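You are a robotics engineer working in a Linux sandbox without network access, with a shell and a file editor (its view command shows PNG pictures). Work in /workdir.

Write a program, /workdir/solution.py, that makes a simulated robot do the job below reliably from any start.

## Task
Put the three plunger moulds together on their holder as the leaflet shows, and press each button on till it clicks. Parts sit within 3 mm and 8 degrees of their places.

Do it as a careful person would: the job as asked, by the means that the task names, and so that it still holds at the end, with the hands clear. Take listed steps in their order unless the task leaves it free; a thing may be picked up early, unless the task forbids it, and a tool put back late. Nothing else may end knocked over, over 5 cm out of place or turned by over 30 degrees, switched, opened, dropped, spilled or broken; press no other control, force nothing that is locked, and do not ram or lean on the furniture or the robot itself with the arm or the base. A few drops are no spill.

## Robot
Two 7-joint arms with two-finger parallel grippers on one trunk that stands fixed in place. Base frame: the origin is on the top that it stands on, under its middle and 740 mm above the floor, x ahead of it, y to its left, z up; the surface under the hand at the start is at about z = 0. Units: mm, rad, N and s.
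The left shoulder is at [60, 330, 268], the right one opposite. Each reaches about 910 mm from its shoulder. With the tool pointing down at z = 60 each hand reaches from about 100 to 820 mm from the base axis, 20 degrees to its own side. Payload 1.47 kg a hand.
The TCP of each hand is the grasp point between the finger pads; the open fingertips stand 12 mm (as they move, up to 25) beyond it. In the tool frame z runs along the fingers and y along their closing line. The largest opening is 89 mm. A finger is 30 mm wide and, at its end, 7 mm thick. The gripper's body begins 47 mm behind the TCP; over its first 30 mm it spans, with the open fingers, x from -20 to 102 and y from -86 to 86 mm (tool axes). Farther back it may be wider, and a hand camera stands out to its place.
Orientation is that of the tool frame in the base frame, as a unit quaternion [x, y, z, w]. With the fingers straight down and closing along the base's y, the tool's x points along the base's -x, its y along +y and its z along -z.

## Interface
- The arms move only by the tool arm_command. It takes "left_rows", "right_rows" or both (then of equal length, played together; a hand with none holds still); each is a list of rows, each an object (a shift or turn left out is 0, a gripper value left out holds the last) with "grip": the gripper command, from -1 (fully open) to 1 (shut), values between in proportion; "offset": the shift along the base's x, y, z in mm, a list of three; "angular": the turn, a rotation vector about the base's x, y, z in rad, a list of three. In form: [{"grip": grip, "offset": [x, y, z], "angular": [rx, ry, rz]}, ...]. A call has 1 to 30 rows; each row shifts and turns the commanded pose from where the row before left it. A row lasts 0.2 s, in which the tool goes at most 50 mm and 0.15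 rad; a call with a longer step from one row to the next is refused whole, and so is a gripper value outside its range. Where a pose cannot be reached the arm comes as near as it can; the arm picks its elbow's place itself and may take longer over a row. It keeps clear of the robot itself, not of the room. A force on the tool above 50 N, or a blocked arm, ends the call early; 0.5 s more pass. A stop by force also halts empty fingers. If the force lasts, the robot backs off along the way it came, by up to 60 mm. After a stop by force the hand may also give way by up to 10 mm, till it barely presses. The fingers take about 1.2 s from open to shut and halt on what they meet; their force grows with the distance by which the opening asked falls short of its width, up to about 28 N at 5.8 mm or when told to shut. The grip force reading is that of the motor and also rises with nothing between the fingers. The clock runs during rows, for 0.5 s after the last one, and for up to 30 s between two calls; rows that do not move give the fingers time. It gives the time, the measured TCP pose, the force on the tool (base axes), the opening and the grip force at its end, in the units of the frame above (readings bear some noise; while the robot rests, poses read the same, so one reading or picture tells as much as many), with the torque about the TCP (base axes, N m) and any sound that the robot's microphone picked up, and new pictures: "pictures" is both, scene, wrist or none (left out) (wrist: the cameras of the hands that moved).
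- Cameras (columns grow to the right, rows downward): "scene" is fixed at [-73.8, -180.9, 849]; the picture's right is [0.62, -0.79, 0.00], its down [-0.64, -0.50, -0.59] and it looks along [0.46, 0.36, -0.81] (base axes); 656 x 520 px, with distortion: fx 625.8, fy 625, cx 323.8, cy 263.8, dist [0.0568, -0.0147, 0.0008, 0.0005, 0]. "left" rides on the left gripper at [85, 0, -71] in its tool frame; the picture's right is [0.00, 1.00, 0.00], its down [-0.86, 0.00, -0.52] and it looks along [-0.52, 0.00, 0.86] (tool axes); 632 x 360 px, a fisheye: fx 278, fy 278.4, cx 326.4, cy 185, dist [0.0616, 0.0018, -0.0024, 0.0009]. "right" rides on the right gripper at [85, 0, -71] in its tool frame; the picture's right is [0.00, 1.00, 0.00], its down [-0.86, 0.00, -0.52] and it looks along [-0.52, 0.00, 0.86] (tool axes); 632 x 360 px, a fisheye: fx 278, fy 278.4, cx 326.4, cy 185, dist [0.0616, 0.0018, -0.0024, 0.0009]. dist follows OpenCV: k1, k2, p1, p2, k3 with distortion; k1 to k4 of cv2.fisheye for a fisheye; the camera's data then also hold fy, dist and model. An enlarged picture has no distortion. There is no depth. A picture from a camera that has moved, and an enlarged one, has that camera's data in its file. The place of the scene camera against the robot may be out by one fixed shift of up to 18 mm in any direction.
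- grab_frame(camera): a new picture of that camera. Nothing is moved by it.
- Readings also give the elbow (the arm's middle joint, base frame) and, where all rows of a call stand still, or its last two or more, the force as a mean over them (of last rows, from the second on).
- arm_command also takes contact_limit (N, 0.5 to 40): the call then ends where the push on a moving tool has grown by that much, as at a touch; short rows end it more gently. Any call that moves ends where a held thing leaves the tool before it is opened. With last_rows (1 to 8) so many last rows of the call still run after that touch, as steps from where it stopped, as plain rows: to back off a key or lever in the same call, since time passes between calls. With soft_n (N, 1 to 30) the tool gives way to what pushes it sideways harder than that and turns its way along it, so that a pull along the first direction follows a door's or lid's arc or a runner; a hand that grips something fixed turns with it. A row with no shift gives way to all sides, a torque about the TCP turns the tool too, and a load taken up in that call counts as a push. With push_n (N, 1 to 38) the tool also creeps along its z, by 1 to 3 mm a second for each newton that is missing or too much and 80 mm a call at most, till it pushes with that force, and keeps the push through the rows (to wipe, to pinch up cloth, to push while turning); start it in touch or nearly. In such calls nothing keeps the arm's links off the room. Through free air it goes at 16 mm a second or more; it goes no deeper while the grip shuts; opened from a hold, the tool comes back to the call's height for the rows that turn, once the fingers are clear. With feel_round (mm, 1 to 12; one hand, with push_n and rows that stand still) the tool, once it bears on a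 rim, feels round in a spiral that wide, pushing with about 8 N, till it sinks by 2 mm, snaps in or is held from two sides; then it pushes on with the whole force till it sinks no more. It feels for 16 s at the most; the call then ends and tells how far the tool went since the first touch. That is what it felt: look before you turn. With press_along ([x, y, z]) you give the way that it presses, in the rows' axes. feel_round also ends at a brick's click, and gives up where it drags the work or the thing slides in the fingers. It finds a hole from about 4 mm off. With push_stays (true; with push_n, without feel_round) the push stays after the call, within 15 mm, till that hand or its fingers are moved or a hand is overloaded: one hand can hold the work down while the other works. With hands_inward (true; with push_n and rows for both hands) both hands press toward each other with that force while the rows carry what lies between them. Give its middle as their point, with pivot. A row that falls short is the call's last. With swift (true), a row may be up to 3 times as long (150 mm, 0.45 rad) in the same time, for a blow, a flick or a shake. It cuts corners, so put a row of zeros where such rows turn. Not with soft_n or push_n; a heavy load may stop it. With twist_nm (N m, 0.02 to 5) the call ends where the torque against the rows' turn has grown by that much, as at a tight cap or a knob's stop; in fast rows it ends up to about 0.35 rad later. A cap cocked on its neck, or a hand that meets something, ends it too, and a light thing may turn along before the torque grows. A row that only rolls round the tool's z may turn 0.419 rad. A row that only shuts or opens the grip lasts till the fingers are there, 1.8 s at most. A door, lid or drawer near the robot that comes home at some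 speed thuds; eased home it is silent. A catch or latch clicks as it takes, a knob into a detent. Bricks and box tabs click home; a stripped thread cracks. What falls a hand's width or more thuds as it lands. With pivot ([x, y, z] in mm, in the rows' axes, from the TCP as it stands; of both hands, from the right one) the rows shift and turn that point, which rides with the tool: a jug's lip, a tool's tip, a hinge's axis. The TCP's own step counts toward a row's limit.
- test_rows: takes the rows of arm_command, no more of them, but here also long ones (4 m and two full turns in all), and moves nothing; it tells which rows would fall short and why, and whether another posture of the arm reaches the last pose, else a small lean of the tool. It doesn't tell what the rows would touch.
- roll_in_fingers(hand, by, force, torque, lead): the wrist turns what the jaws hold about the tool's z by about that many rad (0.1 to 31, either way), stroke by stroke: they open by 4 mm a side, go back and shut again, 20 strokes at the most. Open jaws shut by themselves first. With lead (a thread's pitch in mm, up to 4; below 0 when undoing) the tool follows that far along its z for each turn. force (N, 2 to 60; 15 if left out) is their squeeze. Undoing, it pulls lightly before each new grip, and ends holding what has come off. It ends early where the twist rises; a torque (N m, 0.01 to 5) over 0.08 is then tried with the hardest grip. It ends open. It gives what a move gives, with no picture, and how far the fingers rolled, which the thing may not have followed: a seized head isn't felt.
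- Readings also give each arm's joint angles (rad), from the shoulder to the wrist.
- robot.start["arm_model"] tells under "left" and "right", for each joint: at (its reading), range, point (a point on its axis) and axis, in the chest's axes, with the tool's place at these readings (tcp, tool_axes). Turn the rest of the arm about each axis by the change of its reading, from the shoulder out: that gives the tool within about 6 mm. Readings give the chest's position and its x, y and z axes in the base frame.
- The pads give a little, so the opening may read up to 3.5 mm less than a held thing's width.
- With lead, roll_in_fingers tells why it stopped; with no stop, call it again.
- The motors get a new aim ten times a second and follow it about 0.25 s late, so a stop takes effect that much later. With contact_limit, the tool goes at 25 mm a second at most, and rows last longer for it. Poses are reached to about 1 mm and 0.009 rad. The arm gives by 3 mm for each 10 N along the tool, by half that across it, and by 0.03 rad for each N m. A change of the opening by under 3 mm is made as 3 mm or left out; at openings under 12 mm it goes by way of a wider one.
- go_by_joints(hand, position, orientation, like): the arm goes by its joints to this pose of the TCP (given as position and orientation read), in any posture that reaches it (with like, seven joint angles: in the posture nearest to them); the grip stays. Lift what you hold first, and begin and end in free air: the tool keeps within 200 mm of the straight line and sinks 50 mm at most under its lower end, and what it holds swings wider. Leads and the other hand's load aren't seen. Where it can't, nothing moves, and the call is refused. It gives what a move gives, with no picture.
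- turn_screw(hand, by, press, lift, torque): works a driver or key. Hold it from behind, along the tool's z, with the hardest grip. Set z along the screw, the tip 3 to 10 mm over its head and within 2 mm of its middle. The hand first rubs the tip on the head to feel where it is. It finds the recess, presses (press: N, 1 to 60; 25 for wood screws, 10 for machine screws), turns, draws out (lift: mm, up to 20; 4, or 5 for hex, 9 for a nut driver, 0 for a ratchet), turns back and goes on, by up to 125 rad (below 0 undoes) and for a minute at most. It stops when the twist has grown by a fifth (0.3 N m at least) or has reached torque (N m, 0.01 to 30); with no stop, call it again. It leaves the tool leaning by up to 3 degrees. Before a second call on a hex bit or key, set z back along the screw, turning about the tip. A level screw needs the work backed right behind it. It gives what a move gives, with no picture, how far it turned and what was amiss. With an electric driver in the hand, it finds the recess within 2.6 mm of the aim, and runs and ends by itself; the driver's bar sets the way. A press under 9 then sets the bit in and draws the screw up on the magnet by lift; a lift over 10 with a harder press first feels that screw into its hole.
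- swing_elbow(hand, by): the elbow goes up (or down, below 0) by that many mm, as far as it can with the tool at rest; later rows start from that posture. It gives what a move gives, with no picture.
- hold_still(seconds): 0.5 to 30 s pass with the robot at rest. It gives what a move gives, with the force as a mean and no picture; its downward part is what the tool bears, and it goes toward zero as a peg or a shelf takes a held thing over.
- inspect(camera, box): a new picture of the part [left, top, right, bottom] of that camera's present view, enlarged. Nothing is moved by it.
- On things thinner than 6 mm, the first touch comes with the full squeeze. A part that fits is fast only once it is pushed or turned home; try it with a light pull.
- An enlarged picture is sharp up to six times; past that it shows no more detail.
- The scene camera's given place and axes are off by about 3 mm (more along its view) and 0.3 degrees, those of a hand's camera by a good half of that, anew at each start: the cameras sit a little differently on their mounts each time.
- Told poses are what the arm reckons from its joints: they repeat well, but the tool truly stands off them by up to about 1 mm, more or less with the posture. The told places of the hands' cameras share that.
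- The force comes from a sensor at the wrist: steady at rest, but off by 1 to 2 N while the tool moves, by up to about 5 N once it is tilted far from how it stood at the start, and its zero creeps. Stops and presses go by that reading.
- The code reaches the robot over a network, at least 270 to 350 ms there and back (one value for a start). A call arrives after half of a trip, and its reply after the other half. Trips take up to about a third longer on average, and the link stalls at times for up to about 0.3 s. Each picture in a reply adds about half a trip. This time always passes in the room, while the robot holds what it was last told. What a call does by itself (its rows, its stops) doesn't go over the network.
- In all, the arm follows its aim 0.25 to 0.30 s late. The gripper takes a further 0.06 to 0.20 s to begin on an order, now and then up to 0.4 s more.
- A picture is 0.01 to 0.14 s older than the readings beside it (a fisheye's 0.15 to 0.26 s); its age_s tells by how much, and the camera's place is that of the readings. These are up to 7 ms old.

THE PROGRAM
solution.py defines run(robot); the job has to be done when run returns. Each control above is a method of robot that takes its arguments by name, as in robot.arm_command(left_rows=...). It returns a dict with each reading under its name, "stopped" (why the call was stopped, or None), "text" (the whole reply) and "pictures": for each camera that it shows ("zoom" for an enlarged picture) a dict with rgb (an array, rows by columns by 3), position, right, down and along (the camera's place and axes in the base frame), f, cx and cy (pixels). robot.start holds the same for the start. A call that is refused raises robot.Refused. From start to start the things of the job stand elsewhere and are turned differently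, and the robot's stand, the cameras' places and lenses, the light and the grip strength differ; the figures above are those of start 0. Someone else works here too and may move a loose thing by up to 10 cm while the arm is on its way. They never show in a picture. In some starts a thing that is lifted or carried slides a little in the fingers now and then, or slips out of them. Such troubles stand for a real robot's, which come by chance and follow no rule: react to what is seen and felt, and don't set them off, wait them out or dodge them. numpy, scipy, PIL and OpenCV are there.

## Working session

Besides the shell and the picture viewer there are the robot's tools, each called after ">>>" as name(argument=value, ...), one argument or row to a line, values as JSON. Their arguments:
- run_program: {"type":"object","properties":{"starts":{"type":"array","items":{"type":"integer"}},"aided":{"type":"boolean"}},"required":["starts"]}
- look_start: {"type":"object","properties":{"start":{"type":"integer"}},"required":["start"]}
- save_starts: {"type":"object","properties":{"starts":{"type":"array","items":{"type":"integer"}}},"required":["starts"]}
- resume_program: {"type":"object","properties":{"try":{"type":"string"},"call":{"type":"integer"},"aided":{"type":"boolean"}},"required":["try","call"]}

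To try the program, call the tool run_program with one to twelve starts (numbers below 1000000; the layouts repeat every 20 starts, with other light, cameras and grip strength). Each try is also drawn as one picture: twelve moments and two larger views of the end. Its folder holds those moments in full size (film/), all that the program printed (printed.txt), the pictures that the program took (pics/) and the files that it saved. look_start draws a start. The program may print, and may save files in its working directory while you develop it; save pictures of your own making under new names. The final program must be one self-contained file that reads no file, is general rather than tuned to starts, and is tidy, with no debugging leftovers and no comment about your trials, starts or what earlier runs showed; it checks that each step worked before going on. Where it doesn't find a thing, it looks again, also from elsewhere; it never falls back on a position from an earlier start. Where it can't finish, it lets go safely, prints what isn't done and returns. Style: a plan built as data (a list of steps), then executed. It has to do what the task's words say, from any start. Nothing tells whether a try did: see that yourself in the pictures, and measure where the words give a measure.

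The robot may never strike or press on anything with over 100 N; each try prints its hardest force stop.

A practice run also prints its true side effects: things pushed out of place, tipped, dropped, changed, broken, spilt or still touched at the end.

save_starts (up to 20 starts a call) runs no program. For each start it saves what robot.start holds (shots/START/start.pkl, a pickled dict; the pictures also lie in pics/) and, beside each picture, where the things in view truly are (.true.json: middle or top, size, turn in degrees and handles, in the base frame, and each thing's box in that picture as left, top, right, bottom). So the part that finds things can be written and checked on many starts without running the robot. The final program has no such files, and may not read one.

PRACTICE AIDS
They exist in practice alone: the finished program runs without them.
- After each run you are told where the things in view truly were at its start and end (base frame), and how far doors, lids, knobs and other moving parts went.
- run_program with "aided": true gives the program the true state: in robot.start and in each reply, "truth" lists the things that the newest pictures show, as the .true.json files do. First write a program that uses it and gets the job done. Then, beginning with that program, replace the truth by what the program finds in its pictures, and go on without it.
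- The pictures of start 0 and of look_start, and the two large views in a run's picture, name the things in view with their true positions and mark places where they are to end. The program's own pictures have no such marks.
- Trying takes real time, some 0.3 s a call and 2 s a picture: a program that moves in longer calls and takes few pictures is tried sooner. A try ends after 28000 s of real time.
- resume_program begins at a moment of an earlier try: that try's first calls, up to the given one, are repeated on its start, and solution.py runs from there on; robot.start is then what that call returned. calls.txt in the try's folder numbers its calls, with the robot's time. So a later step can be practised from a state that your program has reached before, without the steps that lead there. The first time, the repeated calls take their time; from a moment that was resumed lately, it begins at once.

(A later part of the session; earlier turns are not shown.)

```bash
cd /workdir && cat src/20_fit.py
```

```text
# ---------------------------------------------------------------- fitting shapes to pictures

class View:
    """A picture with its edges, and the bodies (shape, pose) known to stand before the camera."""

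    def __init__(self, cam, screens=()):
        self.cam, self.screens = cam, list(screens)
        self.log = np.log(cam["rgb"].astype(np.float32) + 12)
        smooth = cv2.GaussianBlur(self.log, (0, 0), 1.0)
        grey = smooth.mean(axis=2, keepdims=True)
        layers = np.dstack([grey, 1.5 * (smooth - grey)])
        gx, gy = (cv2.Sobel(layers, cv2.CV_32F, *order) / 8 for order in ((1, 0), (0, 1)))
        field = np.dstack([(gx * gx - gy * gy).sum(axis=2), 2 * (gx * gy).sum(axis=2)])
        power = np.linalg.norm(field, axis=2)
        self.fields = {0: field / (0.03 ** 2 + cv2.dilate(power, np.ones((5, 5))))[..., None]}

    def edges(self, blur):
        """Edge strength by doubled direction, spread over about so many pixels."""
        level = int(np.clip(round(2 * np.log2(max(blur, 1.0))), 0, 10))
        if level not in self.fields:
            self.fields[level] = cv2.GaussianBlur(self.fields[0], (0, 0), 2 ** (level / 2))
        return self.fields[level]

    def shows(self, points):
        pixels = project(self.cam, points)
        seen = ((pixels > 3) & (pixels < np.array(self.log.shape[1::-1]) - 4)).all(axis=1)
        for shape, pose in self.screens:
            back = np.linalg.inv(pose)
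            for solid in shape.solids:
                seen[seen] = ~hides(solid, apply(back, self.cam["position"]), apply(back, points[seen]))
        return seen

    def match(self, shape, pose, axes, steps, slack):
        """How well the shape's edges lie on the picture's after each small step, and their number."""
        weights = shape.outline(apply(np.linalg.inv(pose), self.cam["position"]))
        shown = np.flatnonzero(weights)
        shown = shown[self.shows(apply(pose, shape.points[shown]))]
        if len(shown) < 10:
            return np.zeros(len(steps)), 0
        points = apply(pose, shape.points[shown])
        pixels = project(self.cam, points)
        along = unit(project(self.cam, points + 0.05 * shape.tangents[shown] @ pose[:3, :3].T) - pixels)
        rates = np.array([project(self.cam, apply(nudge(axes, 0.1 * step), points)) - pixels for step in np.eye(6)])
        shifts = np.tensordot(steps.astype(np.float32), 10 * rates.astype(np.float32), 1)
        scale = self.cam["f"] / np.linalg.norm(points.mean(axis=0) - self.cam["position"])
        blur = np.hypot(slack * scale, 0.25 * np.sqrt(2 * np.mean(shifts ** 2)))
        found = cv2.remap(self.edges(blur), pixels.astype(np.float32) + shifts, None, cv2.INTER_LINEAR)
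        across = np.c_[along[:, 1] ** 2 - along[:, 0] ** 2, -2 * along[:, 0] * along[:, 1]] * weights[shown, None]
        return np.einsum("spk,pk->s", found, across) * max(1.0, blur) / weights[shown].sum(), len(shown)


def nudge(axes, step):
    """The motion by a step (shift, then turn in degrees) along and about the given axes."""
    motion = frame(step[:3])
    motion[:3, :3] = Rotation.from_rotvec(step[3:], degrees=True).as_matrix()
    return axes @ motion @ np.linalg.inv(axes)


def agreement(shape, pose, views, axes=np.eye(4), steps=np.zeros((1, 6)), slack=0.25):
    scores, counts = zip(*(view.match(shape, pose, axes, steps, slack) for view in views))
    return np.dot(counts, scores) / max(sum(counts), 1)


def fit(shape, pose, views, spread, axes=None, rounds=10, slack=0.25):
    """The best pose near a guess, and its score; spread gives the doubt along and about the axes."""
    axes = frame(apply(pose, [0, 0, shape.height / 2])) if axes is None else axes
    random = np.random.default_rng(0)
    mean, cloud = np.zeros(6), np.diag(spread).astype(float)
    for _ in range(rounds):
        steps = random.standard_normal((400, len(cloud))) @ cloud
        scores = agreement(shape, nudge(axes, mean) @ pose, views, axes, steps, slack)
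        scores *= 1 - 0.01 * (((mean + steps) / np.maximum(spread, 1e-6)) ** 2).sum(axis=1)
        best = steps[np.argsort(-scores)[:30]]
        cloud = 1.15 * (best - 0.5 * best.mean(axis=0)) / np.sqrt(len(best))
        mean += best.mean(axis=0)
    pose = nudge(axes, mean) @ pose
    return pose, float(agreement(shape, pose, views, slack=slack)[0])
```

```bash
cd /workdir && cat src/30_scene.py
```

```text
# ---------------------------------------------------------------- mapping the table

CELL = 2.0
CORNER = np.array([-80.0, -560.0])
GRID = CORNER + CELL * np.moveaxis(np.indices((400, 670)), 0, -1)
OWN_BODY = [((60, 330), 52, 400), ((60, -330), 52, 400),        # round pieces: (middle, radius, height)
            ((0, 0), 49, 52), ((54, 7), 21, 108), ((54, -7), 21, 108), ((20, 0), 28, 108), ((0, 0), 17, 400)]
OPAQUE, TRANSLUCENT = 0.65, 0.4         # how unlike the table such things look, at least
WHITE = -0.36 - 0.04j                   # the tint of white against the table's
HUES = {"green": (70, 120), "yellow": (120, 148), "orange": (148, 178), "pink": (220, 280)}     # as seen from white


def cells(points):
    index = np.rint((np.asarray(points)[..., :2] - CORNER) / CELL).astype(int)
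    return tuple(np.moveaxis(np.clip(index, 0, np.array(GRID.shape[:2]) - 1), -1, 0))


def lifted(flat, height):
    return np.c_[flat.reshape(-1, 2), np.full(flat.size // 2, height)]


def disc(radius):
    return cv2.getStructuringElement(cv2.MORPH_ELLIPSE, (2 * round(radius / CELL) + 1,) * 2)


class Overview(View):
    """A wide picture that knows where it shows the bare blue table."""

    def __init__(self, cam, screens=()):
        super().__init__(cam, screens)
        red, green, blue = np.moveaxis(cv2.GaussianBlur(self.log, (0, 0), 0.7), -1, 0)
        self.tint = (blue - red) + 1j * (2 * green - red - blue)
        bluish = self.tint[(green > 4.2) & (self.tint.real >= 0.5 * np.percentile(self.tint.real, 90))]
        self.odd = np.abs(self.tint - complex(np.median(bluish.real), np.median(bluish.imag))) / 0.28
        for shape, pose in self.screens:
            for corners in shape.corners:
                cv2.fillConvexPoly(self.odd, cv2.convexHull(project(cam, apply(pose, corners)).astype(np.int32)), 9.0)
        grey = cv2.cvtColor(cam["rgb"], cv2.COLOR_RGB2GRAY)
        speckle = np.abs(np.log((grey + 12.0) / (cv2.medianBlur(grey, 21) + 12.0)))
        self.busy = cv2.dilate(self.odd + 3 * cv2.GaussianBlur(speckle, (0, 0), 1.2), np.ones((2, 2)))

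    def read(self, layer, points):
        """A layer's values at points; infinite where they are out of sight."""
        column, row = np.rint(project(self.cam, points)).astype(int).T
        seen = ((column >= 0) & (column < layer.shape[1]) & (row >= 0) & (row < layer.shape[0])
                & (np.linalg.norm(points - self.cam["position"], axis=1) < 530))
        return np.where(seen, layer[row * seen, column * seen], np.inf)


def within(middle, radius):
    return np.linalg.norm(GRID - np.asarray(middle)[:2], axis=2) < radius


def own_footing(margin):
    return np.any([within(middle, radius + margin) for middle, radius, _ in OWN_BODY[:3]], axis=0)


def beyond(holder):
    """How far each cell lies outside the holder."""
    local = np.abs(apply(np.linalg.inv(holder), lifted(GRID, 0))) - HOLDER.points.max(axis=0)
    return local[:, :2].max(axis=1).reshape(GRID.shape[:2])


def footprint(things):
    """The cells under and close around some things."""
    under = np.zeros(GRID.shape[:2], np.uint8)
    for thing in things:
        cv2.fillConvexPoly(under, cv2.convexHull(np.column_stack(cells(thing.points)[::-1]).astype(np.int32)), 1)
    return cv2.dilate(under, disc(10)) > 0


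def filled(mask, most):
    """A mask without its holes of fewer than so many cells."""
    holes, _ = ndimage.label(~mask)
    return np.bincount(holes.ravel())[holes] * ~mask < most


def bulk(mask, radius, margin):
    """What of a mask is broad enough to hold a disc, with a margin around it."""
    core = ndimage.distance_transform_edt(mask) * CELL >= radius
    return ndimage.distance_transform_edt(~core) * CELL < radius + margin


def carve(views, layer, flat, height):
    """How unlike the table a place looks in the view that shows it barest."""
    points = lifted(flat, height)
    return np.min([view.read(getattr(view, layer), points) for view in views], axis=0).reshape(flat.shape[:-1])


def colour_at(views, place, radius):
    """The colour of most of a patch, judged against the table around it."""
    patch, around = lifted(GRID[within(place, radius)], 8.0), lifted(GRID[within(place, 45)], 0.0)
    tints = [[]]
    for view in views:
        bare = around[view.read(view.odd, around) < 1]
        if len(bare):
            tints.append(view.read(view.tint, patch) - view.read(view.tint, bare).mean() - WHITE)
    tints = np.concatenate(tints)
    hue, pale = np.angle(tints, deg=True) % 360, np.abs(tints) < 0.25
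    votes = {name: np.sum((hue > low) & (hue < high) & ~pale) for name, (low, high) in HUES.items()}
    votes["white"] = 0.6 * pale.sum()
    return max(votes, key=votes.get) if max(votes.values()) > 0.2 * len(tints) else None


def nearest(views, at, count):
    """The views that show a place from closest by."""
    around = np.asarray(at) + [[15, 0, 0], [-15, 0, 0], [0, 15, 0], [0, -15, 0]]
    showing = [view for view in views if view.shows(around).all()]
    return sorted(showing, key=lambda view: np.linalg.norm(view.cam["position"] - at))[:count]


@dataclass(eq=False)
class Thing:
    kind: Kind
    pose: np.ndarray
    score: float = 0.0
    sure: bool = False

    @property
    def points(self):
        return apply(self.pose, self.kind.shape.points)

    @property
    def middle(self):
        return apply(self.pose, UP * self.kind.shape.height / 2)

    @property
    def lean(self):
        """How far it is from standing. A spring stands on either end."""
        return abs(wrap(tilt(self.pose), 180 if self.kind is SPRING else 360))

    @property
    def upright(self):
        return tilt(self.pose) < 25

    @property
    def likely(self):
        return self.sure or self.score > (0.45 if self.kind is SPRING else 0.3)

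    @property
    def convincing(self):
        """A spring shows less plainly on its side."""
        return self.score > self.kind.convincing * (0.7 if self.kind is SPRING and not self.upright else 1)

    def merit(self):
        """Its score, raised if it is upside down: by its outline alone that would pass for upright."""
        return self.score * (1.2 if tilt(self.pose) > 150 else 1)

    def moved(self, motion):
        return Thing(self.kind, motion @ self.pose)


def recognise(kinds, at, views, toppled=False):
    """The kind and pose that best explain what stands, or lies, at a place."""
    found = []
    for kind in kinds:
        for rest in kind.rests if toppled else [np.eye(4)]:
            pattern = kind.pattern if abs(rest[2, 2]) > 0.9 else 360
            for yaw in np.arange(0, pattern or 1, 30):
                spread = [4, 4, 1, 0, 0, 12 * bool(pattern)]
                found.append(Thing(kind, *fit(kind.shape, frame([*at[:2], 0], yaw) @ rest, views, spread)))
    return max(found, key=Thing.merit)


def peaks(values, allowed, apart):
    """The allowed places where a map is highest of all around, highest first."""
    top = allowed & (values == cv2.dilate(values, disc(apart)))
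    chosen = []
    for place in GRID[top][np.argsort(-values[top])]:
        if all(np.linalg.norm(place - other) > apart for other in chosen):
            chosen.append(place)
    return chosen


class Chart:
    """What a set of wide pictures tells of the table: what stands on it, and how high."""

    def __init__(self, views):
        self.views = views
        odd = carve(views, "odd", GRID, 5.0)
        self.covered, self.veiled = filled(odd > OPAQUE, 60), filled(odd > TRANSLUCENT, 300)
        self.depth = ndimage.distance_transform_edt(self.covered) * CELL

    def holder(self):
        """The holder's pose, from the one patch of its size."""
        patches, count = ndimage.label(self.depth > 18)
        found = []
        for index in range(1, count + 1):
            middle, sides, angle = cv2.minAreaRect(GRID[patches == index].astype(np.float32))
            if 170 < max(sides) < 260 and min(sides) < 70:
                views = nearest(self.views, [*middle, 10], 4)
                yaw = angle + 90 * (sides[1] > sides[0])
                found += [fit(HOLDER, frame([*middle, 0], yaw + turn), views, [3, 5, 1, 0, 0, 2]) for turn in (0, 180)]
        pose, score = max(found, key=lambda one: one[1], default=(None, 0))
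        return pose

    def things(self, holder):
        """Everything that may be a part, as the kind that it is most like."""
        on_table = within(holder[:3, 3], 450) & (beyond(holder) > 3) & ~bulk(self.covered, 40, 5)
        on_table &= (GRID[..., 0] > -36) & ~own_footing(8)
        return self.solid_things(on_table) + self.springs(on_table)

    def solid_things(self, on_table):
        found = []
        depth = ndimage.gaussian_filter(ndimage.distance_transform_edt(self.covered & on_table) * CELL, 1.0)
        for place in peaks(depth, (depth > 4.5) & (self.depth < 26), 14):
            views = nearest(self.views, [*place, 10], 2)
            colour = colour_at(views, place, 0.8 * depth[cells(place)])
            kinds = [kind for kind in KINDS if kind.colour == colour]
            if kinds:
                thing = recognise(kinds, place, views)
                found.append(thing if thing.likely else Thing(thing.kind, frame([*place, 0]), thing.score))
        return found

    def springs(self, on_table):
        """A spring is too fine for its shape to show: it is a small speckled spot with bare table around."""
        busy = np.minimum(carve(self.views, "busy", GRID, 8.0), 1.6)
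        bulky = bulk(self.covered, 10, 4) | bulk(self.veiled, 16, 4)
        fine = ndimage.gaussian_filter(busy * ~bulky, 1.3)
        found = []
        for place in peaks(fine, on_table & (fine > 0.85), 14):
            alone = np.mean(busy[within(place, 24) & ~within(place, 15)] < 0.7)
            found.append(Thing(SPRING, frame([*place, 0]), alone ** 2 * (fine[cells(place)] - 0.7)))
        return found

    def clutter(self, holder, things):
        """How high all but the given things may stand. What is broad, like a leaflet, slopes back."""
        other = cv2.morphologyEx(self.veiled.astype(np.uint8), cv2.MORPH_OPEN, disc(4)) > 0
        other &= (beyond(holder) > 14) & ~own_footing(14) & ~footprint(things)
        broad = bulk(self.covered, 50, 22)
        foot = np.maximum.accumulate(np.where(bulk(self.covered, 18, 2), CORNER[0], GRID[..., 0]), axis=0)
        limit = np.where(broad, 15 + 1.5 * (GRID[..., 0] - foot), 95)
        heights = np.zeros(other.shape, np.float32)
        for height in np.arange(10.0, 271.0, 10.0):
            heights[other] = height
            other &= limit > height
            other[other] = carve(self.views, "odd", GRID[other], height) > TRANSLUCENT
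        table_end = GRID[0, (~self.veiled).sum(axis=0) > 50, 1].max()
        heights[GRID[..., 1] > table_end - 4] = 0.5     # open air: no hindrance, but no place to set things either
        return cv2.morphologyEx(heights, cv2.MORPH_CLOSE, disc(14))


class Relief:
    """The heights of all that the hand must keep off, widened by various margins."""
    MARGINS = (18, 12, 8, 4, 2)

    def __init__(self, clutter, holder, things):
        heights = np.maximum(clutter, HOLDER.height * (beyond(holder) < 0))
        for middle, radius, height in OWN_BODY:
            heights[within(middle, radius)] = height
        for thing in things:
            np.maximum.at(heights, cells(thing.points), thing.points[:, 2])
        self.wide = {margin: cv2.dilate(heights, disc(margin)) for margin in self.MARGINS}

    def depth(self, points, margin):
        """How far the points would have to rise to be clear."""
        return float((self.wide[margin][cells(points)] - points[:, 2]).max())

    def room(self, points):
        return next((margin for margin in self.MARGINS if self.depth(points, margin) < -1), 0)

    def bare_spots(self, near):
        """The roomiest bare places close to a point."""
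        room = ndimage.distance_transform_edt(self.wide[4] == 0) * CELL * (within(near, 280) & (GRID[..., 0] > 200))
        return peaks(room, room > 30, 50)[:6]
```

```bash
cd /workdir && cat src/40_arm.py src/45_grasps.py
```

```text
# ---------------------------------------------------------------- the arms

FULL_OPEN = 88.8
ROWS_PER_CALL = 30
ABOVE_ALL = 100.0                       # fingertips at this height clear all that stands on the table
LENS = np.array([85.0, 0.0, -71.0])     # in the tool frame
OPEN_FINGERS = Shape([box((-14.6, 14.6), (45 * side, 53.4 * side), (-26.2, 11.5)) for side in (1, -1)])


def fingertip(opening):
    """How far the fingertips stand beyond the TCP."""
    return np.sqrt(55 ** 2 - (opening / 2 - 9) ** 2) - 29.9


def finger_boxes(opening):
    tip, inner = fingertip(opening), opening / 2
    return [((-15, 15), (side * inner, side * (inner + thick)), (tip - back, tip - front))
            for side in (1, -1) for thick, front, back in ((8, 0, 8), (12, 8, 34), (24, 34, 48), (42, 48, 88))]


@lru_cache(maxsize=None)
def fingers(opening):
    """The fingers as a screen before the camera, taken a little large."""
    return Shape([box(*((min(span) - 1, max(span) + 1) for span in spans)) for spans in finger_boxes(opening)], spacing=50)


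@lru_cache(maxsize=None)
def hand_points(opening):
    """Points throughout the fingers, the body, the camera and the wrist, in the tool frame."""
    boxes = finger_boxes(opening) + [((-20, 102), (-40, 40), (-77, -40))]
    hand = [np.stack(np.meshgrid(*(np.linspace(*span, 2 + int(np.ptp(span) / 8)) for span in spans)), -1).reshape(-1, 3)
            for spans in boxes]
    wrist, _ = turned(24, [(40 if back < 150 else 50, -back) for back in range(85, 300, 12)])
    return np.vstack(hand + wrist)


class Way(namedtuple("Way", "at yaw pitch", defaults=[0.0])):
    """A pose of the tool. At yaw 0 its camera stands toward -x; pitch raises the camera."""

    @classmethod
    def of(cls, pose, near):
        """The way closest to a pose, its yaw within half a turn of near."""
        yaw = near + wrap(bearing(pose[:3, 1]) - 90 - near)
        along = frame(yaw=-yaw)[:3, :3] @ pose[:3, 2]
        return cls(pose[:3, 3].copy(), yaw, np.degrees(np.arctan2(-along[0], -along[2])))

    @property
    def pose(self):
        return frame(self.at, self.yaw, self.pitch + 180)

    def shifted(self, by):
        return self._replace(at=np.asarray(self.at) + by)

    def at_height(self, height):
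        return self._replace(at=np.array([*self.at[:2], height]))

    def with_tips_at(self, height, opening):
        """This way moved up or down until the fingertips stand at a height."""
        return self.shifted(UP * (height - apply(self.pose, hand_points(round(opening)))[:, 2].min()))

    def toward(self, other, share):
        return Way(*(np.add(a, share * np.subtract(b, a)) for a, b in zip(self, other)))

    def steps_to(self, other, step, turn_step):
        turn = np.hypot(other.yaw - self.yaw, other.pitch - self.pitch)
        count = int(max(np.linalg.norm(np.subtract(other.at, self.at)) / step, turn / turn_step)) + 1
        return [self.toward(other, (i + 1) / count) for i in range(count)]


class Arm:
    """One arm with its gripper and camera. It keeps track of the pose that it was told."""

    def __init__(self, robot, name):
        self.robot, self.name, self.reply, self.heard = robot, name, robot.start, ""
        model = robot.start["arm_model"][name]
        self.base = np.array(model["point"][0][:2])
        self.aim = self.pose
        self.first_cam, self.first_pose, self.lens_error = robot.start["pictures"][name], self.pose, np.zeros(3)
        self.roll_sense = np.sign(model["axis"][6][2])
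        self.calibrate()

    def reading(self, what):
        return self.reply[self.name + "_" + what]

    @property
    def pose(self):
        pose = frame(self.reading("position"))
        pose[:3, :3] = Rotation.from_quat(self.reading("orientation")).as_matrix()
        return pose

    @property
    def way(self):
        roll = self.roll_sense * np.degrees(self.reading("joint angles")[6])
        return Way.of(self.aim, self.easy_yaw(self.aim[:3, 3]) + roll)

    @property
    def push(self):
        return self.reading("contact_force")[2]

    @property
    def laden(self):
        return self.reading("grip_width") > 2.5 and self.reading("gripper_force") > 10

    @property
    def snapped(self):
        return "snap" in self.heard or "click" in self.heard

    def easy_yaw(self, at):
        """The yaw at which the wrist stands in the middle of its range."""
        return bearing(np.asarray(at)[:2] - self.base) - 180

    def strain(self, way):
        """A rough cost of a way, which grows toward the ends of the arm's range."""
        wrist = apply(way.pose, [0, 0, -280])
        out = np.linalg.norm(wrist[:2] - self.base)
        return (abs(way.yaw - self.easy_yaw(wrist)) / 140) ** 6 + max(0, 275 - out, out - 690) / 10

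    def rows(self, ways, step, turn_step):
        rows, pose, last = [], self.aim, self.way
        for way in ways:
            for between in last.steps_to(way, step, turn_step):
                ahead = between.pose
                turn = Rotation.from_matrix(ahead[:3, :3] @ pose[:3, :3].T).as_rotvec()
                rows.append({"offset": (ahead - pose)[:3, 3].tolist(), "angular": turn.tolist()})
                pose = ahead
            last = way
        return rows

    def can_go(self, ways, opening):
        rows = self.rows(ways, 500, 100)
        rows[0]["grip"] = 1 - 2 * opening / FULL_OPEN
        try:
            return "would fall short" not in self.robot.test_rows(**{self.name + "_rows": rows})["text"]
        except self.robot.Refused:
            return False

    def call(self, control, **arguments):
        reply = getattr(self.robot, control)(**arguments)
        self.heard += str(reply.get("heard", ""))
        return reply

    def command(self, rows, **options):
        """Play rows; true unless something stopped them."""
        self.reply = self.call("arm_command", **{self.name + "_rows": rows}, **options)
        for row in rows:
            self.aim[:3, 3] += row.get("offset", 0)
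            self.aim[:3, :3] = Rotation.from_rotvec(row.get("angular", [0, 0, 0])).as_matrix() @ self.aim[:3, :3]
        if self.reply["stopped"]:
            self.aim = self.pose
        return not self.reply["stopped"]

    def go(self, *ways, step=45.0, opening=None, **options):
        """Pass through the ways; true if the tool stands at the last one."""
        for _ in range(2):
            rows = self.rows(ways, step, 8.0)
            if opening is not None:
                rows[0]["grip"] = 1 - 2 * opening / FULL_OPEN
            if not all(self.command(rows[i:i + ROWS_PER_CALL], **options) for i in range(0, len(rows), ROWS_PER_CALL)):
                return False
            off = np.linalg.inv(self.aim) @ self.pose
            if self.push > 3 or np.linalg.norm(off[:3, 3]) < 2.5 and Rotation.from_matrix(off[:3, :3]).magnitude() < 0.04:
                return True
            self.aim, ways = self.pose, ways[-1:]
        return False

    def lift_clear(self):
        clear = self.way.with_tips_at(ABOVE_ALL, self.reading("grip_width"))
        if self.way.at[2] < clear.at[2] - 3:
            self.go(clear, step=20)

    def press(self, most):
        """Press down in short steps until a snap is heard or the push is too great; then ease off."""
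        self.heard = ""
        for _ in range(16):
            if not self.command([{"offset": [0, 0, -1.5]}]) or self.snapped or self.push > most:
                break
        self.go(Way.of(self.pose, self.way.yaw).shifted(0.5 * UP), step=3)

    def set_jaws(self, opening):
        self.command([{"grip": 1 - 2 * opening / FULL_OPEN}])

    def picture(self):
        return self.corrected(self.call("grab_frame", camera=self.name)["pictures"][self.name])

    def close_up(self, points):
        """An enlarged picture of what lies about some points."""
        pixels = project(self.first_cam, apply(self.first_pose @ np.linalg.inv(self.pose), points))
        limit = np.array(self.first_cam["rgb"].shape[1::-1])
        side = np.clip(np.ptp(pixels, axis=0).max() + 36, 110, limit.min())
        corner = np.clip((pixels.min(axis=0) + pixels.max(axis=0) - side) / 2, 0, limit - side)
        reply = self.call("inspect", camera=self.name, box=[int(v) for v in (*corner, *(corner + side))])
        return self.corrected(reply["pictures"]["zoom"])

    def corrected(self, cam):
        return {**cam, "position": np.asarray(cam["position"]) - self.pose[:3, :3] @ self.lens_error}

    def screen(self):
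        return fingers(round(self.reading("grip_width"))), self.pose

    def calibrate(self):
        """Learn how the camera sits on its mount from where it shows the open fingers."""
        pose, score = fit(OPEN_FINGERS, self.pose, [View(self.first_cam)], [2, 2, 3, 0, 0, 0], self.pose)
        if score > 0.35:
            self.lens_error = (np.linalg.inv(self.pose) @ pose)[:3, 3]


# ---------------------------------------------------------------- planning grasps and routes

SPARE = 16.0            # opening beyond a part's width
OPEN_FROM = 260.0       # from this x on, the hand can turn freely
PITCHES = (0, 15, 30, 45, -15, -25)
SLIDES = (0, -9, 9)     # how far along the pads a part may be taken from its best place

Grasp = namedtuple("Grasp", "price width take give aside")


def closings(thing):
    """The yaws at which the fingers can close on a thing, each with its width there."""
    kind = thing.kind
    if abs(thing.pose[2, 2]) > 0.8:
        yaws = bearing(thing.pose[:3, 0]) + 90 + np.arange(0, 360, 15 if kind.rod or not kind.period else kind.period)
    else:
        yaws = bearing(thing.pose[:3, 2]) + np.arange(0, 360, 180 if kind.rod else 90)
    return [(yaw, round(kind.rod or np.ptp(thing.points @ frame(yaw=yaw)[:3, 1]), 1)) for yaw in yaws]


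def grip_on(thing, yaw, pitch, slide, width):
    """The way that has a thing between the pads."""
    way, tip = Way(np.zeros(3), yaw, pitch), fingertip(width)
    pad = apply(way.pose, [np.clip(slide - pitch / 3, -15, 15), 0, tip])
    pad[2] = apply(way.pose, [[-15, 0, tip], [15, 0, tip]])[:, 2].min()
    waist = apply(thing.pose, UP * (thing.kind.hold + 5))
    waist[2] = waist[2] - 5 if thing.upright else 2.2
    return way.shifted(waist - pad)


def way_onto(goal, held, yaw):
    """The way nearest to a yaw that sets a held thing on its goal."""
    back, period = np.linalg.inv(held.pose), held.kind.period
    off = yaw - Way.of(goal @ back, yaw).yaw
    way = Way.of(goal @ frame(yaw=off - wrap(off, period) if period else off) @ back, yaw)
    return way.shifted(goal[:3, 3] - (way.pose @ held.pose)[:3, 3])


def steps_out(way):
    """The ways from one to where the hand can turn freely: away from the robot's body, and nearly upright."""
    ways = [way]
    if way.at[0] < OPEN_FROM:
        ways.append(way.shifted([OPEN_FROM - way.at[0], 0, 0]))
    if way.pitch > 35:
        ways.append(ways[-1]._replace(pitch=15.0))
    return ways


def route(relief, start, end, points, clearance=10):
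    """Ways from start to end, high enough for the given points of the tool frame; none if blocked."""
    near = np.linalg.norm((end.at - start.at)[:2]) < 25 and abs(end.yaw - start.yaw) < 20
    corners = [start, end] if near else steps_out(start) + steps_out(end)[::-1]
    passed = [way for one, other in zip(corners, corners[1:]) for way in [one, *one.steps_to(other, 8, 5)]]
    for margin in (12, 4, 2):
        height = max(way.at[2] + relief.depth(apply(way.pose, points), margin) + clearance for way in passed)
        if height < 340:
            return [way.at_height(max(height, start.at[2], end.at[2])) for way in corners] + [end]
    return []


class Planner:
    """Prices one arm's ways to take and to give a thing, by the room for its hand and by its strain."""

    def __init__(self, arm, relief):
        self.arm, self.relief = arm, relief

    def cost(self, way, width):
        room = self.relief.room(apply(way.pose, hand_points(width + SPARE)))
        return self.arm.strain(way) + (12 / room - 0.6 if room else np.inf)

    def yaws_at(self, at):
        return self.arm.easy_yaw(at) + np.arange(-135, 136, 30)

    def takes(self, thing, failed):
        """The ways to take a thing, as (price, width, way)."""
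        easy = self.arm.easy_yaw(thing.middle)
        for yaw, width in closings(thing):
            for pitch in PITCHES if thing.upright else (*PITCHES, 60):
                ways = {slide: grip_on(thing, easy + wrap(yaw - easy), pitch, slide, width) for slide in SLIDES}
                price, way = min(((self.cost(way, width) + bool(slide), way) for slide, way in ways.items()), key=itemgetter(0))
                hidden = self.relief.depth(np.linspace(apply(way.pose, LENS), thing.middle, 25)[:18], 4) > -4
                failures = sum(np.linalg.norm(other.at - way.at) < 25 and abs(other.yaw - way.yaw) < 20 for other in failed)
                price += (thing.upright * max(pitch, -2 * pitch) / 15 + abs(way.yaw - self.arm.way.yaw) / 400
                          + 3 * hidden + 2 * failures)
                if price < 16:
                    yield price, width, way

    def gives(self, held, width, goal):
        """The ways to set a held thing on its goal, as (price, way)."""
        ways = [way_onto(goal, held, yaw) for yaw in self.yaws_at(goal[:3, 3])]
        return [(self.cost(way, width), way) for way in ways]

    def set_downs(self, held, width, spots):
        """The ways to set a held thing on the table, as nearly upright as the hand allows, as (price, way)."""
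        pitch = min(range(-25, 71, 5), key=lambda pitch: held.moved(Way(np.zeros(3), 0, pitch).pose).lean)
        level = Way(np.zeros(3), 0, pitch).pose
        thing, hand = held.moved(level), apply(level, hand_points(width + SPARE))
        height = max(1 - thing.points[:, 2].min(), 2 - hand[:, 2].min())
        price = thing.lean / 8 + (height + thing.points[:, 2].min()) / 8
        ways = [Way(np.array([*spot, height]) - apply(frame(yaw=yaw), thing.middle * [1, 1, 0]), yaw, pitch)
                for spot in spots for yaw in self.yaws_at(spot)]
        return [(price + self.cost(way, width), way) for way in ways]

    def grasps(self, thing, failed, goal=None, spots=()):
        """The ways to bring a thing to its goal or else to one of some bare spots, the cheapest first."""
        found = []
        for price, width, take in self.takes(thing, failed):
            held = thing.moved(np.linalg.inv(take.pose))
            gives = self.set_downs(held, width, spots) if goal is None else self.gives(held, width, goal)
            grasps = [Grasp(price + extra + abs(give.yaw - take.yaw) / 200, width, take, give, goal is None)
                      for extra, give in gives]
            found += sorted(grasps, key=lambda grasp: grasp.price)[:1 if thing.upright else 3]
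        return sorted((grasp for grasp in found if grasp.price < 25), key=lambda grasp: grasp.price)
```

```bash
cd /workdir && cat src/50_job.py
```

```text
# ---------------------------------------------------------------- the job

LOOKOUTS = [(380, 290, -90), (300, 110, -90), (380, -60, -90), (300, -200, -90),        # x, y from the holder, yaw
            (380, -260, -270), (300, -110, -270), (380, 60, -270), (300, 210, -270)]


class Setback(Exception):
    """Something did not go as meant; the step can be begun anew."""


class Job:
    def __init__(self, robot):
        self.arms = {name: Arm(robot, name) for name in ("left", "right")}
        self.arm = self.arms["left"]
        self.holder = self.clutter = None
        self.surveys, self.charted = 0, False
        self.held, self.width = None, 0.0   # the part in the fingers, with its pose in the tool frame
        self.loose, self.placed = [], {}
        self.offered, self.clicked = set(), set()
        self.letdowns = []                  # places where a part was thought to be but was not got
        self.failed = []                    # ways in which a part could not be taken

    # moving about

    def engage(self, name):
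        """Make one arm the working one, with the other out of its way."""
        self.park(self.arms["left" if name == "right" else "right"])
        self.arm = self.arms[name]
        return self.arm

    def park(self, arm):
        """Take an arm aside from the work, held out so far that its elbow stays over its shoulder."""
        side = np.sign(arm.base[1])
        aside = -30 if self.holder is None else np.clip(side * (self.holder[1, 3] - arm.base[1]) + 600, -50, 280)
        at = np.array([*(arm.base + [np.sqrt(430 ** 2 - aside ** 2), side * aside]), 340])
        if np.linalg.norm(arm.way.at - at) > 20:
            self.soar(arm, Way(at, arm.easy_yaw(at)))

    @staticmethod
    def soar(arm, way, **options):
        """Take an empty hand to a way high over the table."""
        start = arm.way.at_height(max(arm.way.at[2], way.at[2]))
        arm.go(*steps_out(start), *steps_out(way)[::-1], **options)

    def relief(self, without=None):
        others = [thing for thing in [*self.loose, *self.placed.values()] if thing.likely and thing is not without]
        return Relief(self.clutter * ~footprint([without] if without else []), self.holder, others)

    def follow(self, ways, **options):
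        if not ways or not self.arm.go(*ways, **options):
            raise Setback(ways and self.arm.reply["stopped"] or "the way is blocked")

    def approach(self, way, opening):
        """The route for the empty hand to a way."""
        return route(self.relief(), self.arm.way, way, hand_points(opening))

    def stand_over(self, seat, opening):
        """Bring an empty hand over a seat, upright."""
        at = self.goal(BUTTON, seat)[:3, 3]
        for name in self.arms:
            arm = self.engage(name)
            for off in np.roll([0, 45, -45], self.surveys):
                ways = self.approach(Way(at, arm.easy_yaw(at) + off).with_tips_at(ABOVE_ALL, opening), opening)
                if ways and arm.can_go(ways, opening):
                    return self.follow(ways, opening=opening)
        raise Setback(f"the {seat.name} seat is out of reach")

    # looking

    def look_around(self, middle, lookouts):
        """Wide pictures of the table about a y, from other places than the last time."""
        arm, views, shift = self.engage("left"), [], (-20, 0, 30)[self.surveys % 3]
        for x, y, yaw in lookouts:
            at = np.array([x + shift, middle + y + shift, 230.0])
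            self.soar(arm, Way(at, np.clip(yaw, arm.easy_yaw(at) - 120, arm.easy_yaw(at) + 120)), opening=FULL_OPEN)
            views.append(Overview(arm.picture(), [arm.screen()]))
        return views

    def view_of(self, points, *before):
        """A close-up by the working hand, in which the given things may hide others."""
        return View(self.arm.close_up(points), [self.arm.screen(), *((one.kind.shape, one.pose) for one in before)])

    def goal(self, kind, seat):
        return self.holder @ frame([seat.offset, 0, kind.level])

    def sight_goal(self, kind, seat, held):
        """Where a part belongs, by what it rests on as the working hand's camera shows that now."""
        goal = self.goal(kind, seat)
        base = self.placed.get((CUPS[seat], seat), self.placed.get((STAMPS[seat], seat)))
        others = [thing for thing in [held, *self.placed.values()] if thing is not base]
        if base is None:
            around = apply(goal, [[x, y, 0] for x in (-70, 70) for y in (-50, 50)])
            pose, score = fit(HOLDER, self.holder, [self.view_of(around, *others)], [1, 1, 1, 0, 0, 0.3], goal)
            return pose @ frame([seat.offset, 0, kind.level]) if score > 0.25 else goal
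        guess = frame([*base.pose[:2, 3], self.goal(base.kind, seat)[2, 3]], bearing(base.pose[:3, 0]))
        view = self.view_of(base.points, *others)
        pose, score = fit(base.kind.shape, guess, [view], [1.2, 1.2, 0.7, 0, 0, 2 * bool(base.kind.pattern)])
        if score < 0.6 * base.kind.convincing and view.shows(base.points).mean() > 0.6:
            raise Setback(f"the {base.kind.name} is no longer in its place")
        return (pose if score > base.kind.convincing else guess) @ frame((kind.level - base.kind.level) * UP)

    def check_place(self, kind, seat):
        """Whether a part is at its place. It counts as placed if it sits right, and as loose if askew."""
        self.placed.pop((kind, seat), None)
        goal = self.goal(kind, seat)
        view = self.view_of(apply(goal, kind.shape.points), *self.placed.values())
        spread = [1.5, 1.5, 2, 2, 2, kind.pattern / 24]
        turns = (0, 90, 180, 270) if kind is SPRING else (0,)
        thing = Thing(kind, *max((fit(kind.shape, goal @ frame(yaw=turn), [view], spread, rounds=14) for turn in turns),
                                 key=lambda one: one[1]), sure=True)
        if thing.score < kind.convincing:
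            return False
        off = np.linalg.inv(goal) @ thing.pose
        turned_by = abs(wrap(bearing(off[:3, 0]), kind.period)) if kind.period else 0
        if np.linalg.norm(off[:2, 3]) > 6 or abs(off[2, 3]) > 3.5 or max(tilt(off), turned_by) > 7:
            self.loose.append(thing)
        else:
            self.placed[kind, seat] = thing
        return True

    def review(self, seat):
        """Look how far a mould is really built, from the top down."""
        kinds = [kind for kind in (BUTTON, SPRING, CUPS[seat], STAMPS[seat]) if (kind, seat) in self.offered]
        if kinds:
            self.stand_over(seat, 60)
        for kind in kinds:
            if self.check_place(kind, seat):
                break

    # fetching a part

    def find(self, kind):
        def rank(thing):
            letdowns = sum(np.linalg.norm((thing.middle - place)[:2]) < 15 for place in self.letdowns)
            astray = max(0, np.linalg.norm(thing.middle - self.holder[:3, 3]) - 330) / 300
            return thing.sure + 0.2 * (thing.kind is kind) + thing.score - 0.3 * letdowns - astray

        alike = [thing for thing in self.loose if thing.kind is kind or thing.kind.colour == kind.colour and not thing.sure]
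        if not alike:
            raise Setback(f"no {kind.name} is to be seen")
        return max(alike, key=rank)

    def examine(self, thing):
        """Make sure from close by of what a thing is, and whether it stands, lies or is propped on another."""
        kinds, at = [kind for kind in KINDS if kind.colour == thing.kind.colour], thing.middle
        seen = standing = recognise(kinds, at, [self.view_of(thing.points, *self.placed.values())])
        if seen.score < 1.5 * seen.kind.convincing:
            reach = max(0.9 * thing.kind.shape.height, 22)
            around = [[at[0] + x, at[1] + y, 10] for x in (-reach, reach) for y in (-reach, reach)]
            views = [self.view_of(around, *self.placed.values())]
            seen = max(standing, recognise(kinds, at, views, toppled=True), key=Thing.merit)
            if not seen.convincing and seen.kind in CUPS.values():
                pose, score = fit(seen.kind.shape, frame(4 * UP) @ standing.pose, views, [4, 4, 5, 14, 14, 10], rounds=20)
                seen = Thing(seen.kind, pose, 0.8 * score)      # so free a fit flatters
        if not seen.convincing:
            self.letdowns.append(at)
            raise Setback(f"there is no {thing.kind.name} where one was seen")
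        thing.kind, thing.pose, thing.sure = seen.kind, seen.pose, True

    def routed(self, grasps, relief):
        """Those of some grasps that have a clear route to the thing and on from there, with these routes."""
        for grasp in grasps[:150]:
            opening = grasp.width + SPARE
            there = self.approach(grasp.take.with_tips_at(ABOVE_ALL, opening), opening)
            onward = route(relief, grasp.take, grasp.give.with_tips_at(ABOVE_ALL, opening), hand_points(opening))
            if there and onward:
                yield grasp, there, onward

    def choose_grasp(self, thing, goal):
        """The best grasp that an arm can carry out: for the goal, or failing that for a bare spot."""
        relief = self.relief(without=thing)
        for target in [goal, None] if thing.upright else [None]:
            spots = relief.bare_spots(self.holder[:3, 3]) if target is None else []
            offers = {name: Planner(arm, relief).grasps(thing, self.failed, target, spots) for name, arm in self.arms.items()}
            prices = {name: grasps[0].price + 2 * (name == "right") + (name != self.arm.name)
                      for name, grasps in offers.items() if grasps}
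            for name in sorted(prices, key=prices.get):
                arm = self.engage(name)
                for grasp, there, onward in islice(self.routed(offers[name], relief), 24):
                    if arm.can_go([*there, grasp.take, *onward, grasp.give], grasp.width + SPARE):
                        return grasp, there
        self.letdowns.append(thing.middle)
        raise Setback(f"there is no clear way to take the {thing.kind.name}")

    def fetch(self, kind, goal):
        """Take up a part of a kind, after a close look at it."""
        for _ in range(8):
            thing = self.find(kind)
            grasp, there = self.choose_grasp(thing, goal)
            self.failed.append(grasp.take)
            self.follow(there, opening=grasp.width + SPARE)
            if thing.sure:
                self.pick(thing, grasp)
            else:
                self.examine(thing)
            self.failed.pop()
            if self.held:
                return grasp
        raise Setback(f"no {kind.name} could be taken")

    def pick(self, thing, grasp):
        """Go down around a thing and close the fingers, unless a last look calls for a new aim."""
        arm, kind = self.arm, thing.kind
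        self.follow([grasp.take.with_tips_at(thing.points[:, 2].max() + 12, grasp.width + SPARE)], step=25)
        arm.go(grasp.take, step=5, contact_limit=6)
        if np.linalg.norm(arm.pose[:3, 3] - grasp.take.at) > 4:
            raise Setback(f"the fingers did not get down around the {kind.name}")
        meant, view = thing.middle, self.view_of(thing.points, *self.placed.values())
        spread = [2, 2, 1, 0, 0, kind.pattern / 24 if thing.upright else 3]
        thing.pose, thing.score = fit(kind.shape, thing.pose, [view], spread)
        if not thing.convincing:
            raise Setback(f"the {kind.name} has moved")
        if np.linalg.norm((thing.middle - meant)[:2]) > 3:
            return arm.lift_clear()
        arm.set_jaws(0)
        self.held, self.width = thing.moved(np.linalg.inv(arm.pose)), grasp.width
        self.held.pose[1, 3] -= 0.7 * apply(self.held.pose, UP * (kind.hold + 5))[1]
        self.check_grip()
        self.loose.remove(thing)
        self.clutter *= ~footprint([thing])

    # putting it down

    def check_grip(self):
        if not self.arm.laden or abs(self.arm.reading("grip_width") - self.width) > 4:
            raise Setback(f"the fingers have no proper hold of the {self.held.kind.name}")

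    def carry(self, way):
        """Bring the held part to a way, the last stretch gently from above."""
        load = np.vstack([hand_points(self.width), self.held.points])
        self.follow(route(self.relief(), self.arm.way, way.shifted(8 * UP), load, clearance=16), step=25)
        self.arm.go(way, step=4, contact_limit=4)

    def sight_held(self):
        """Learn how the part lies in the fingers now; gives it as it stands in the room."""
        arm, kind = self.arm, self.held.kind
        thing = self.held.moved(arm.pose)
        view, axes = self.view_of(thing.points), frame(apply(thing.pose, UP * (kind.hold + 10)), arm.way.yaw)
        for doubt in (1, 2, 3):
            spread = [2 * doubt, 0.7, 2.5 * doubt, 0, doubt ** 2, kind.pattern / 24 * doubt]
            pose, score = fit(kind.shape, thing.pose, [view], spread, axes, rounds=14)
            if score > kind.convincing:
                self.held.pose = np.linalg.inv(arm.pose) @ pose
                return Thing(kind, pose)
        raise Setback(f"the {kind.name} lies badly in the fingers")

    def insert(self, seat, give):
        """Bring the held part over its place and lower it there; where it catches, look again."""
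        arm, kind = self.arm, self.held.kind
        lift = UP * (kind.entry - kind.level + 8)
        self.carry(give.shifted(lift))
        self.check_grip()
        self.offered.add((kind, seat))
        for _ in range(3):
            goal = self.sight_goal(kind, seat, self.sight_held())
            give = way_onto(goal, self.held, arm.way.yaw)
            arm.go(give.shifted(lift))
            arm.heard = ""
            arm.go(give.shifted(UP * (3 if kind is BUTTON else 1.2)), step=4, contact_limit=6)
            self.check_grip()
            if arm.pose[2, 3] < give.at[2] + 6:
                return
            arm.go(give.shifted(lift), step=10)
        raise Setback(f"the {kind.name} catches on its way in")

    def release(self):
        """Open the fingers and lift them clear."""
        self.arm.set_jaws(min(max(self.arm.reading("grip_width"), self.width) + 12, FULL_OPEN))
        self.held = None
        self.arm.lift_clear()

    def set_aside(self):
        """Set the held part on a bare spot; if none can be reached, on whatever lies below."""
        arm, relief = self.arm, self.relief()
        ways = Planner(arm, relief).set_downs(self.held, self.width, relief.bare_spots(self.holder[:3, 3]))
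        for price, way in sorted(ways, key=lambda one: one[0] + abs(one[1].yaw - arm.way.yaw) / 200)[:20]:
            there = route(relief, arm.way, way.shifted(40 * UP), hand_points(self.width))
            if price < np.inf and there and arm.can_go([*there, way], self.width):
                with suppress(Setback):
                    return self.carry(way)
            if not arm.laden:
                return
        arm.go(arm.way.with_tips_at(2, self.width), step=5, contact_limit=3)

    # the steps of the plan

    def survey(self):
        """Learn where the holder and the loose parts are, and how far the moulds are built."""
        self.surveys += 1
        if self.holder is None:
            middle = (300, 190, 80)[self.surveys % 3]
            self.holder = Chart(self.look_around(middle, [one for one in LOOKOUTS if abs(one[1]) < 150])).holder()
        if self.holder is None:
            raise Setback("the holder is not to be seen")
        chart = Chart(self.look_around(self.holder[1, 3], LOOKOUTS))
        if not self.offered:
            self.holder = chart.holder()
        if self.holder is None:
            raise Setback("the holder is not to be seen")
        self.loose = chart.things(self.holder)
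        self.clutter = chart.clutter(self.holder, [thing for thing in self.loose if thing.likely])
        for seat in SEATS:
            self.review(seat)
        self.charted = True

    def mount(self, kind, seat):
        grasp = self.fetch(kind, self.goal(kind, seat))
        if grasp.aside:
            self.carry(grasp.give)
            self.release()
            raise Setback(f"the {kind.name} had to be set down anew first")
        self.insert(seat, grasp.give)
        if kind is BUTTON:
            if not self.arm.snapped:
                self.arm.press(most=11)
            self.clicked = self.clicked | {seat} if self.arm.snapped else self.clicked - {seat}
        self.release()
        self.check_place(kind, seat)
        if not self.is_mounted(kind, seat):
            raise Setback(f"the {kind.name} does not sit right")

    def click(self, seat):
        """Press a button on with the shut fingers."""
        self.stand_over(seat, 0)
        arm, top = self.arm, apply(self.placed[BUTTON, seat].pose, UP * BUTTON.shape.height)
        arm.go(arm.way._replace(at=top).with_tips_at(top[2] + 5, 0), step=5)
        arm.press(most=28)
        arm.lift_clear()
        if not arm.snapped:
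            raise Setback("no click was heard")
        self.clicked.add(seat)

    def is_charted(self):
        return self.charted

    def is_mounted(self, kind, seat):
        return (kind, seat) in self.placed

    def has_clicked(self, seat):
        return seat in self.clicked

    def let_go(self):
        """After a setback: free the hand, and no longer trust what was seen."""
        if self.held and self.arm.laden:
            self.set_aside()
        if self.held:
            self.release()
        self.arm.lift_clear()
        self.charted = False

    def withdraw(self):
        for arm in self.arms.values():
            self.park(arm)


# ---------------------------------------------------------------- the plan

ATTEMPTS = 8
Step = namedtuple("Step", "what do is_done arguments")


def make_plan():
    """The leaflet's steps in its order."""
    def mount(what, kind, seat):
        return Step(what.format(seat.name), Job.mount, Job.is_mounted, (kind, seat))

    plan = [Step("find the holder and the parts", Job.survey, Job.is_charted, ())]
    plan += [mount("set the {} stamp in its seat", STAMPS[seat], seat) for seat in SEATS]
    plan += [mount("put the {} cup over its stamp", CUPS[seat], seat) for seat in SEATS]
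    plan += [mount("put a spring on the {} mould", SPRING, seat) for seat in SEATS]
    for seat in SEATS:
        plan += [mount("put a button on the {} mould", BUTTON, seat),
                 Step(f"press the {seat.name} mould's button till it clicks", Job.click, Job.has_clicked, (seat,))]
    return plan


def run(robot):
    """Always do the first step that is not done, until none is left or one has failed too often."""
    job, plan, failures = Job(robot), make_plan(), Counter()
    while left := [step for step in plan if not step.is_done(job, *step.arguments)]:
        step = left[0]
        if failures[step] == ATTEMPTS:
            break
        try:
            step.do(job, *step.arguments)
        except (Setback, robot.Refused) as setback:
            print(f"To {step.what}: {setback}.")
            failures[step] += 1
            job.let_go()
    job.withdraw()
    print("Not done: " + "; ".join(step.what for step in left) + "." if left else "All three moulds are together.")
```

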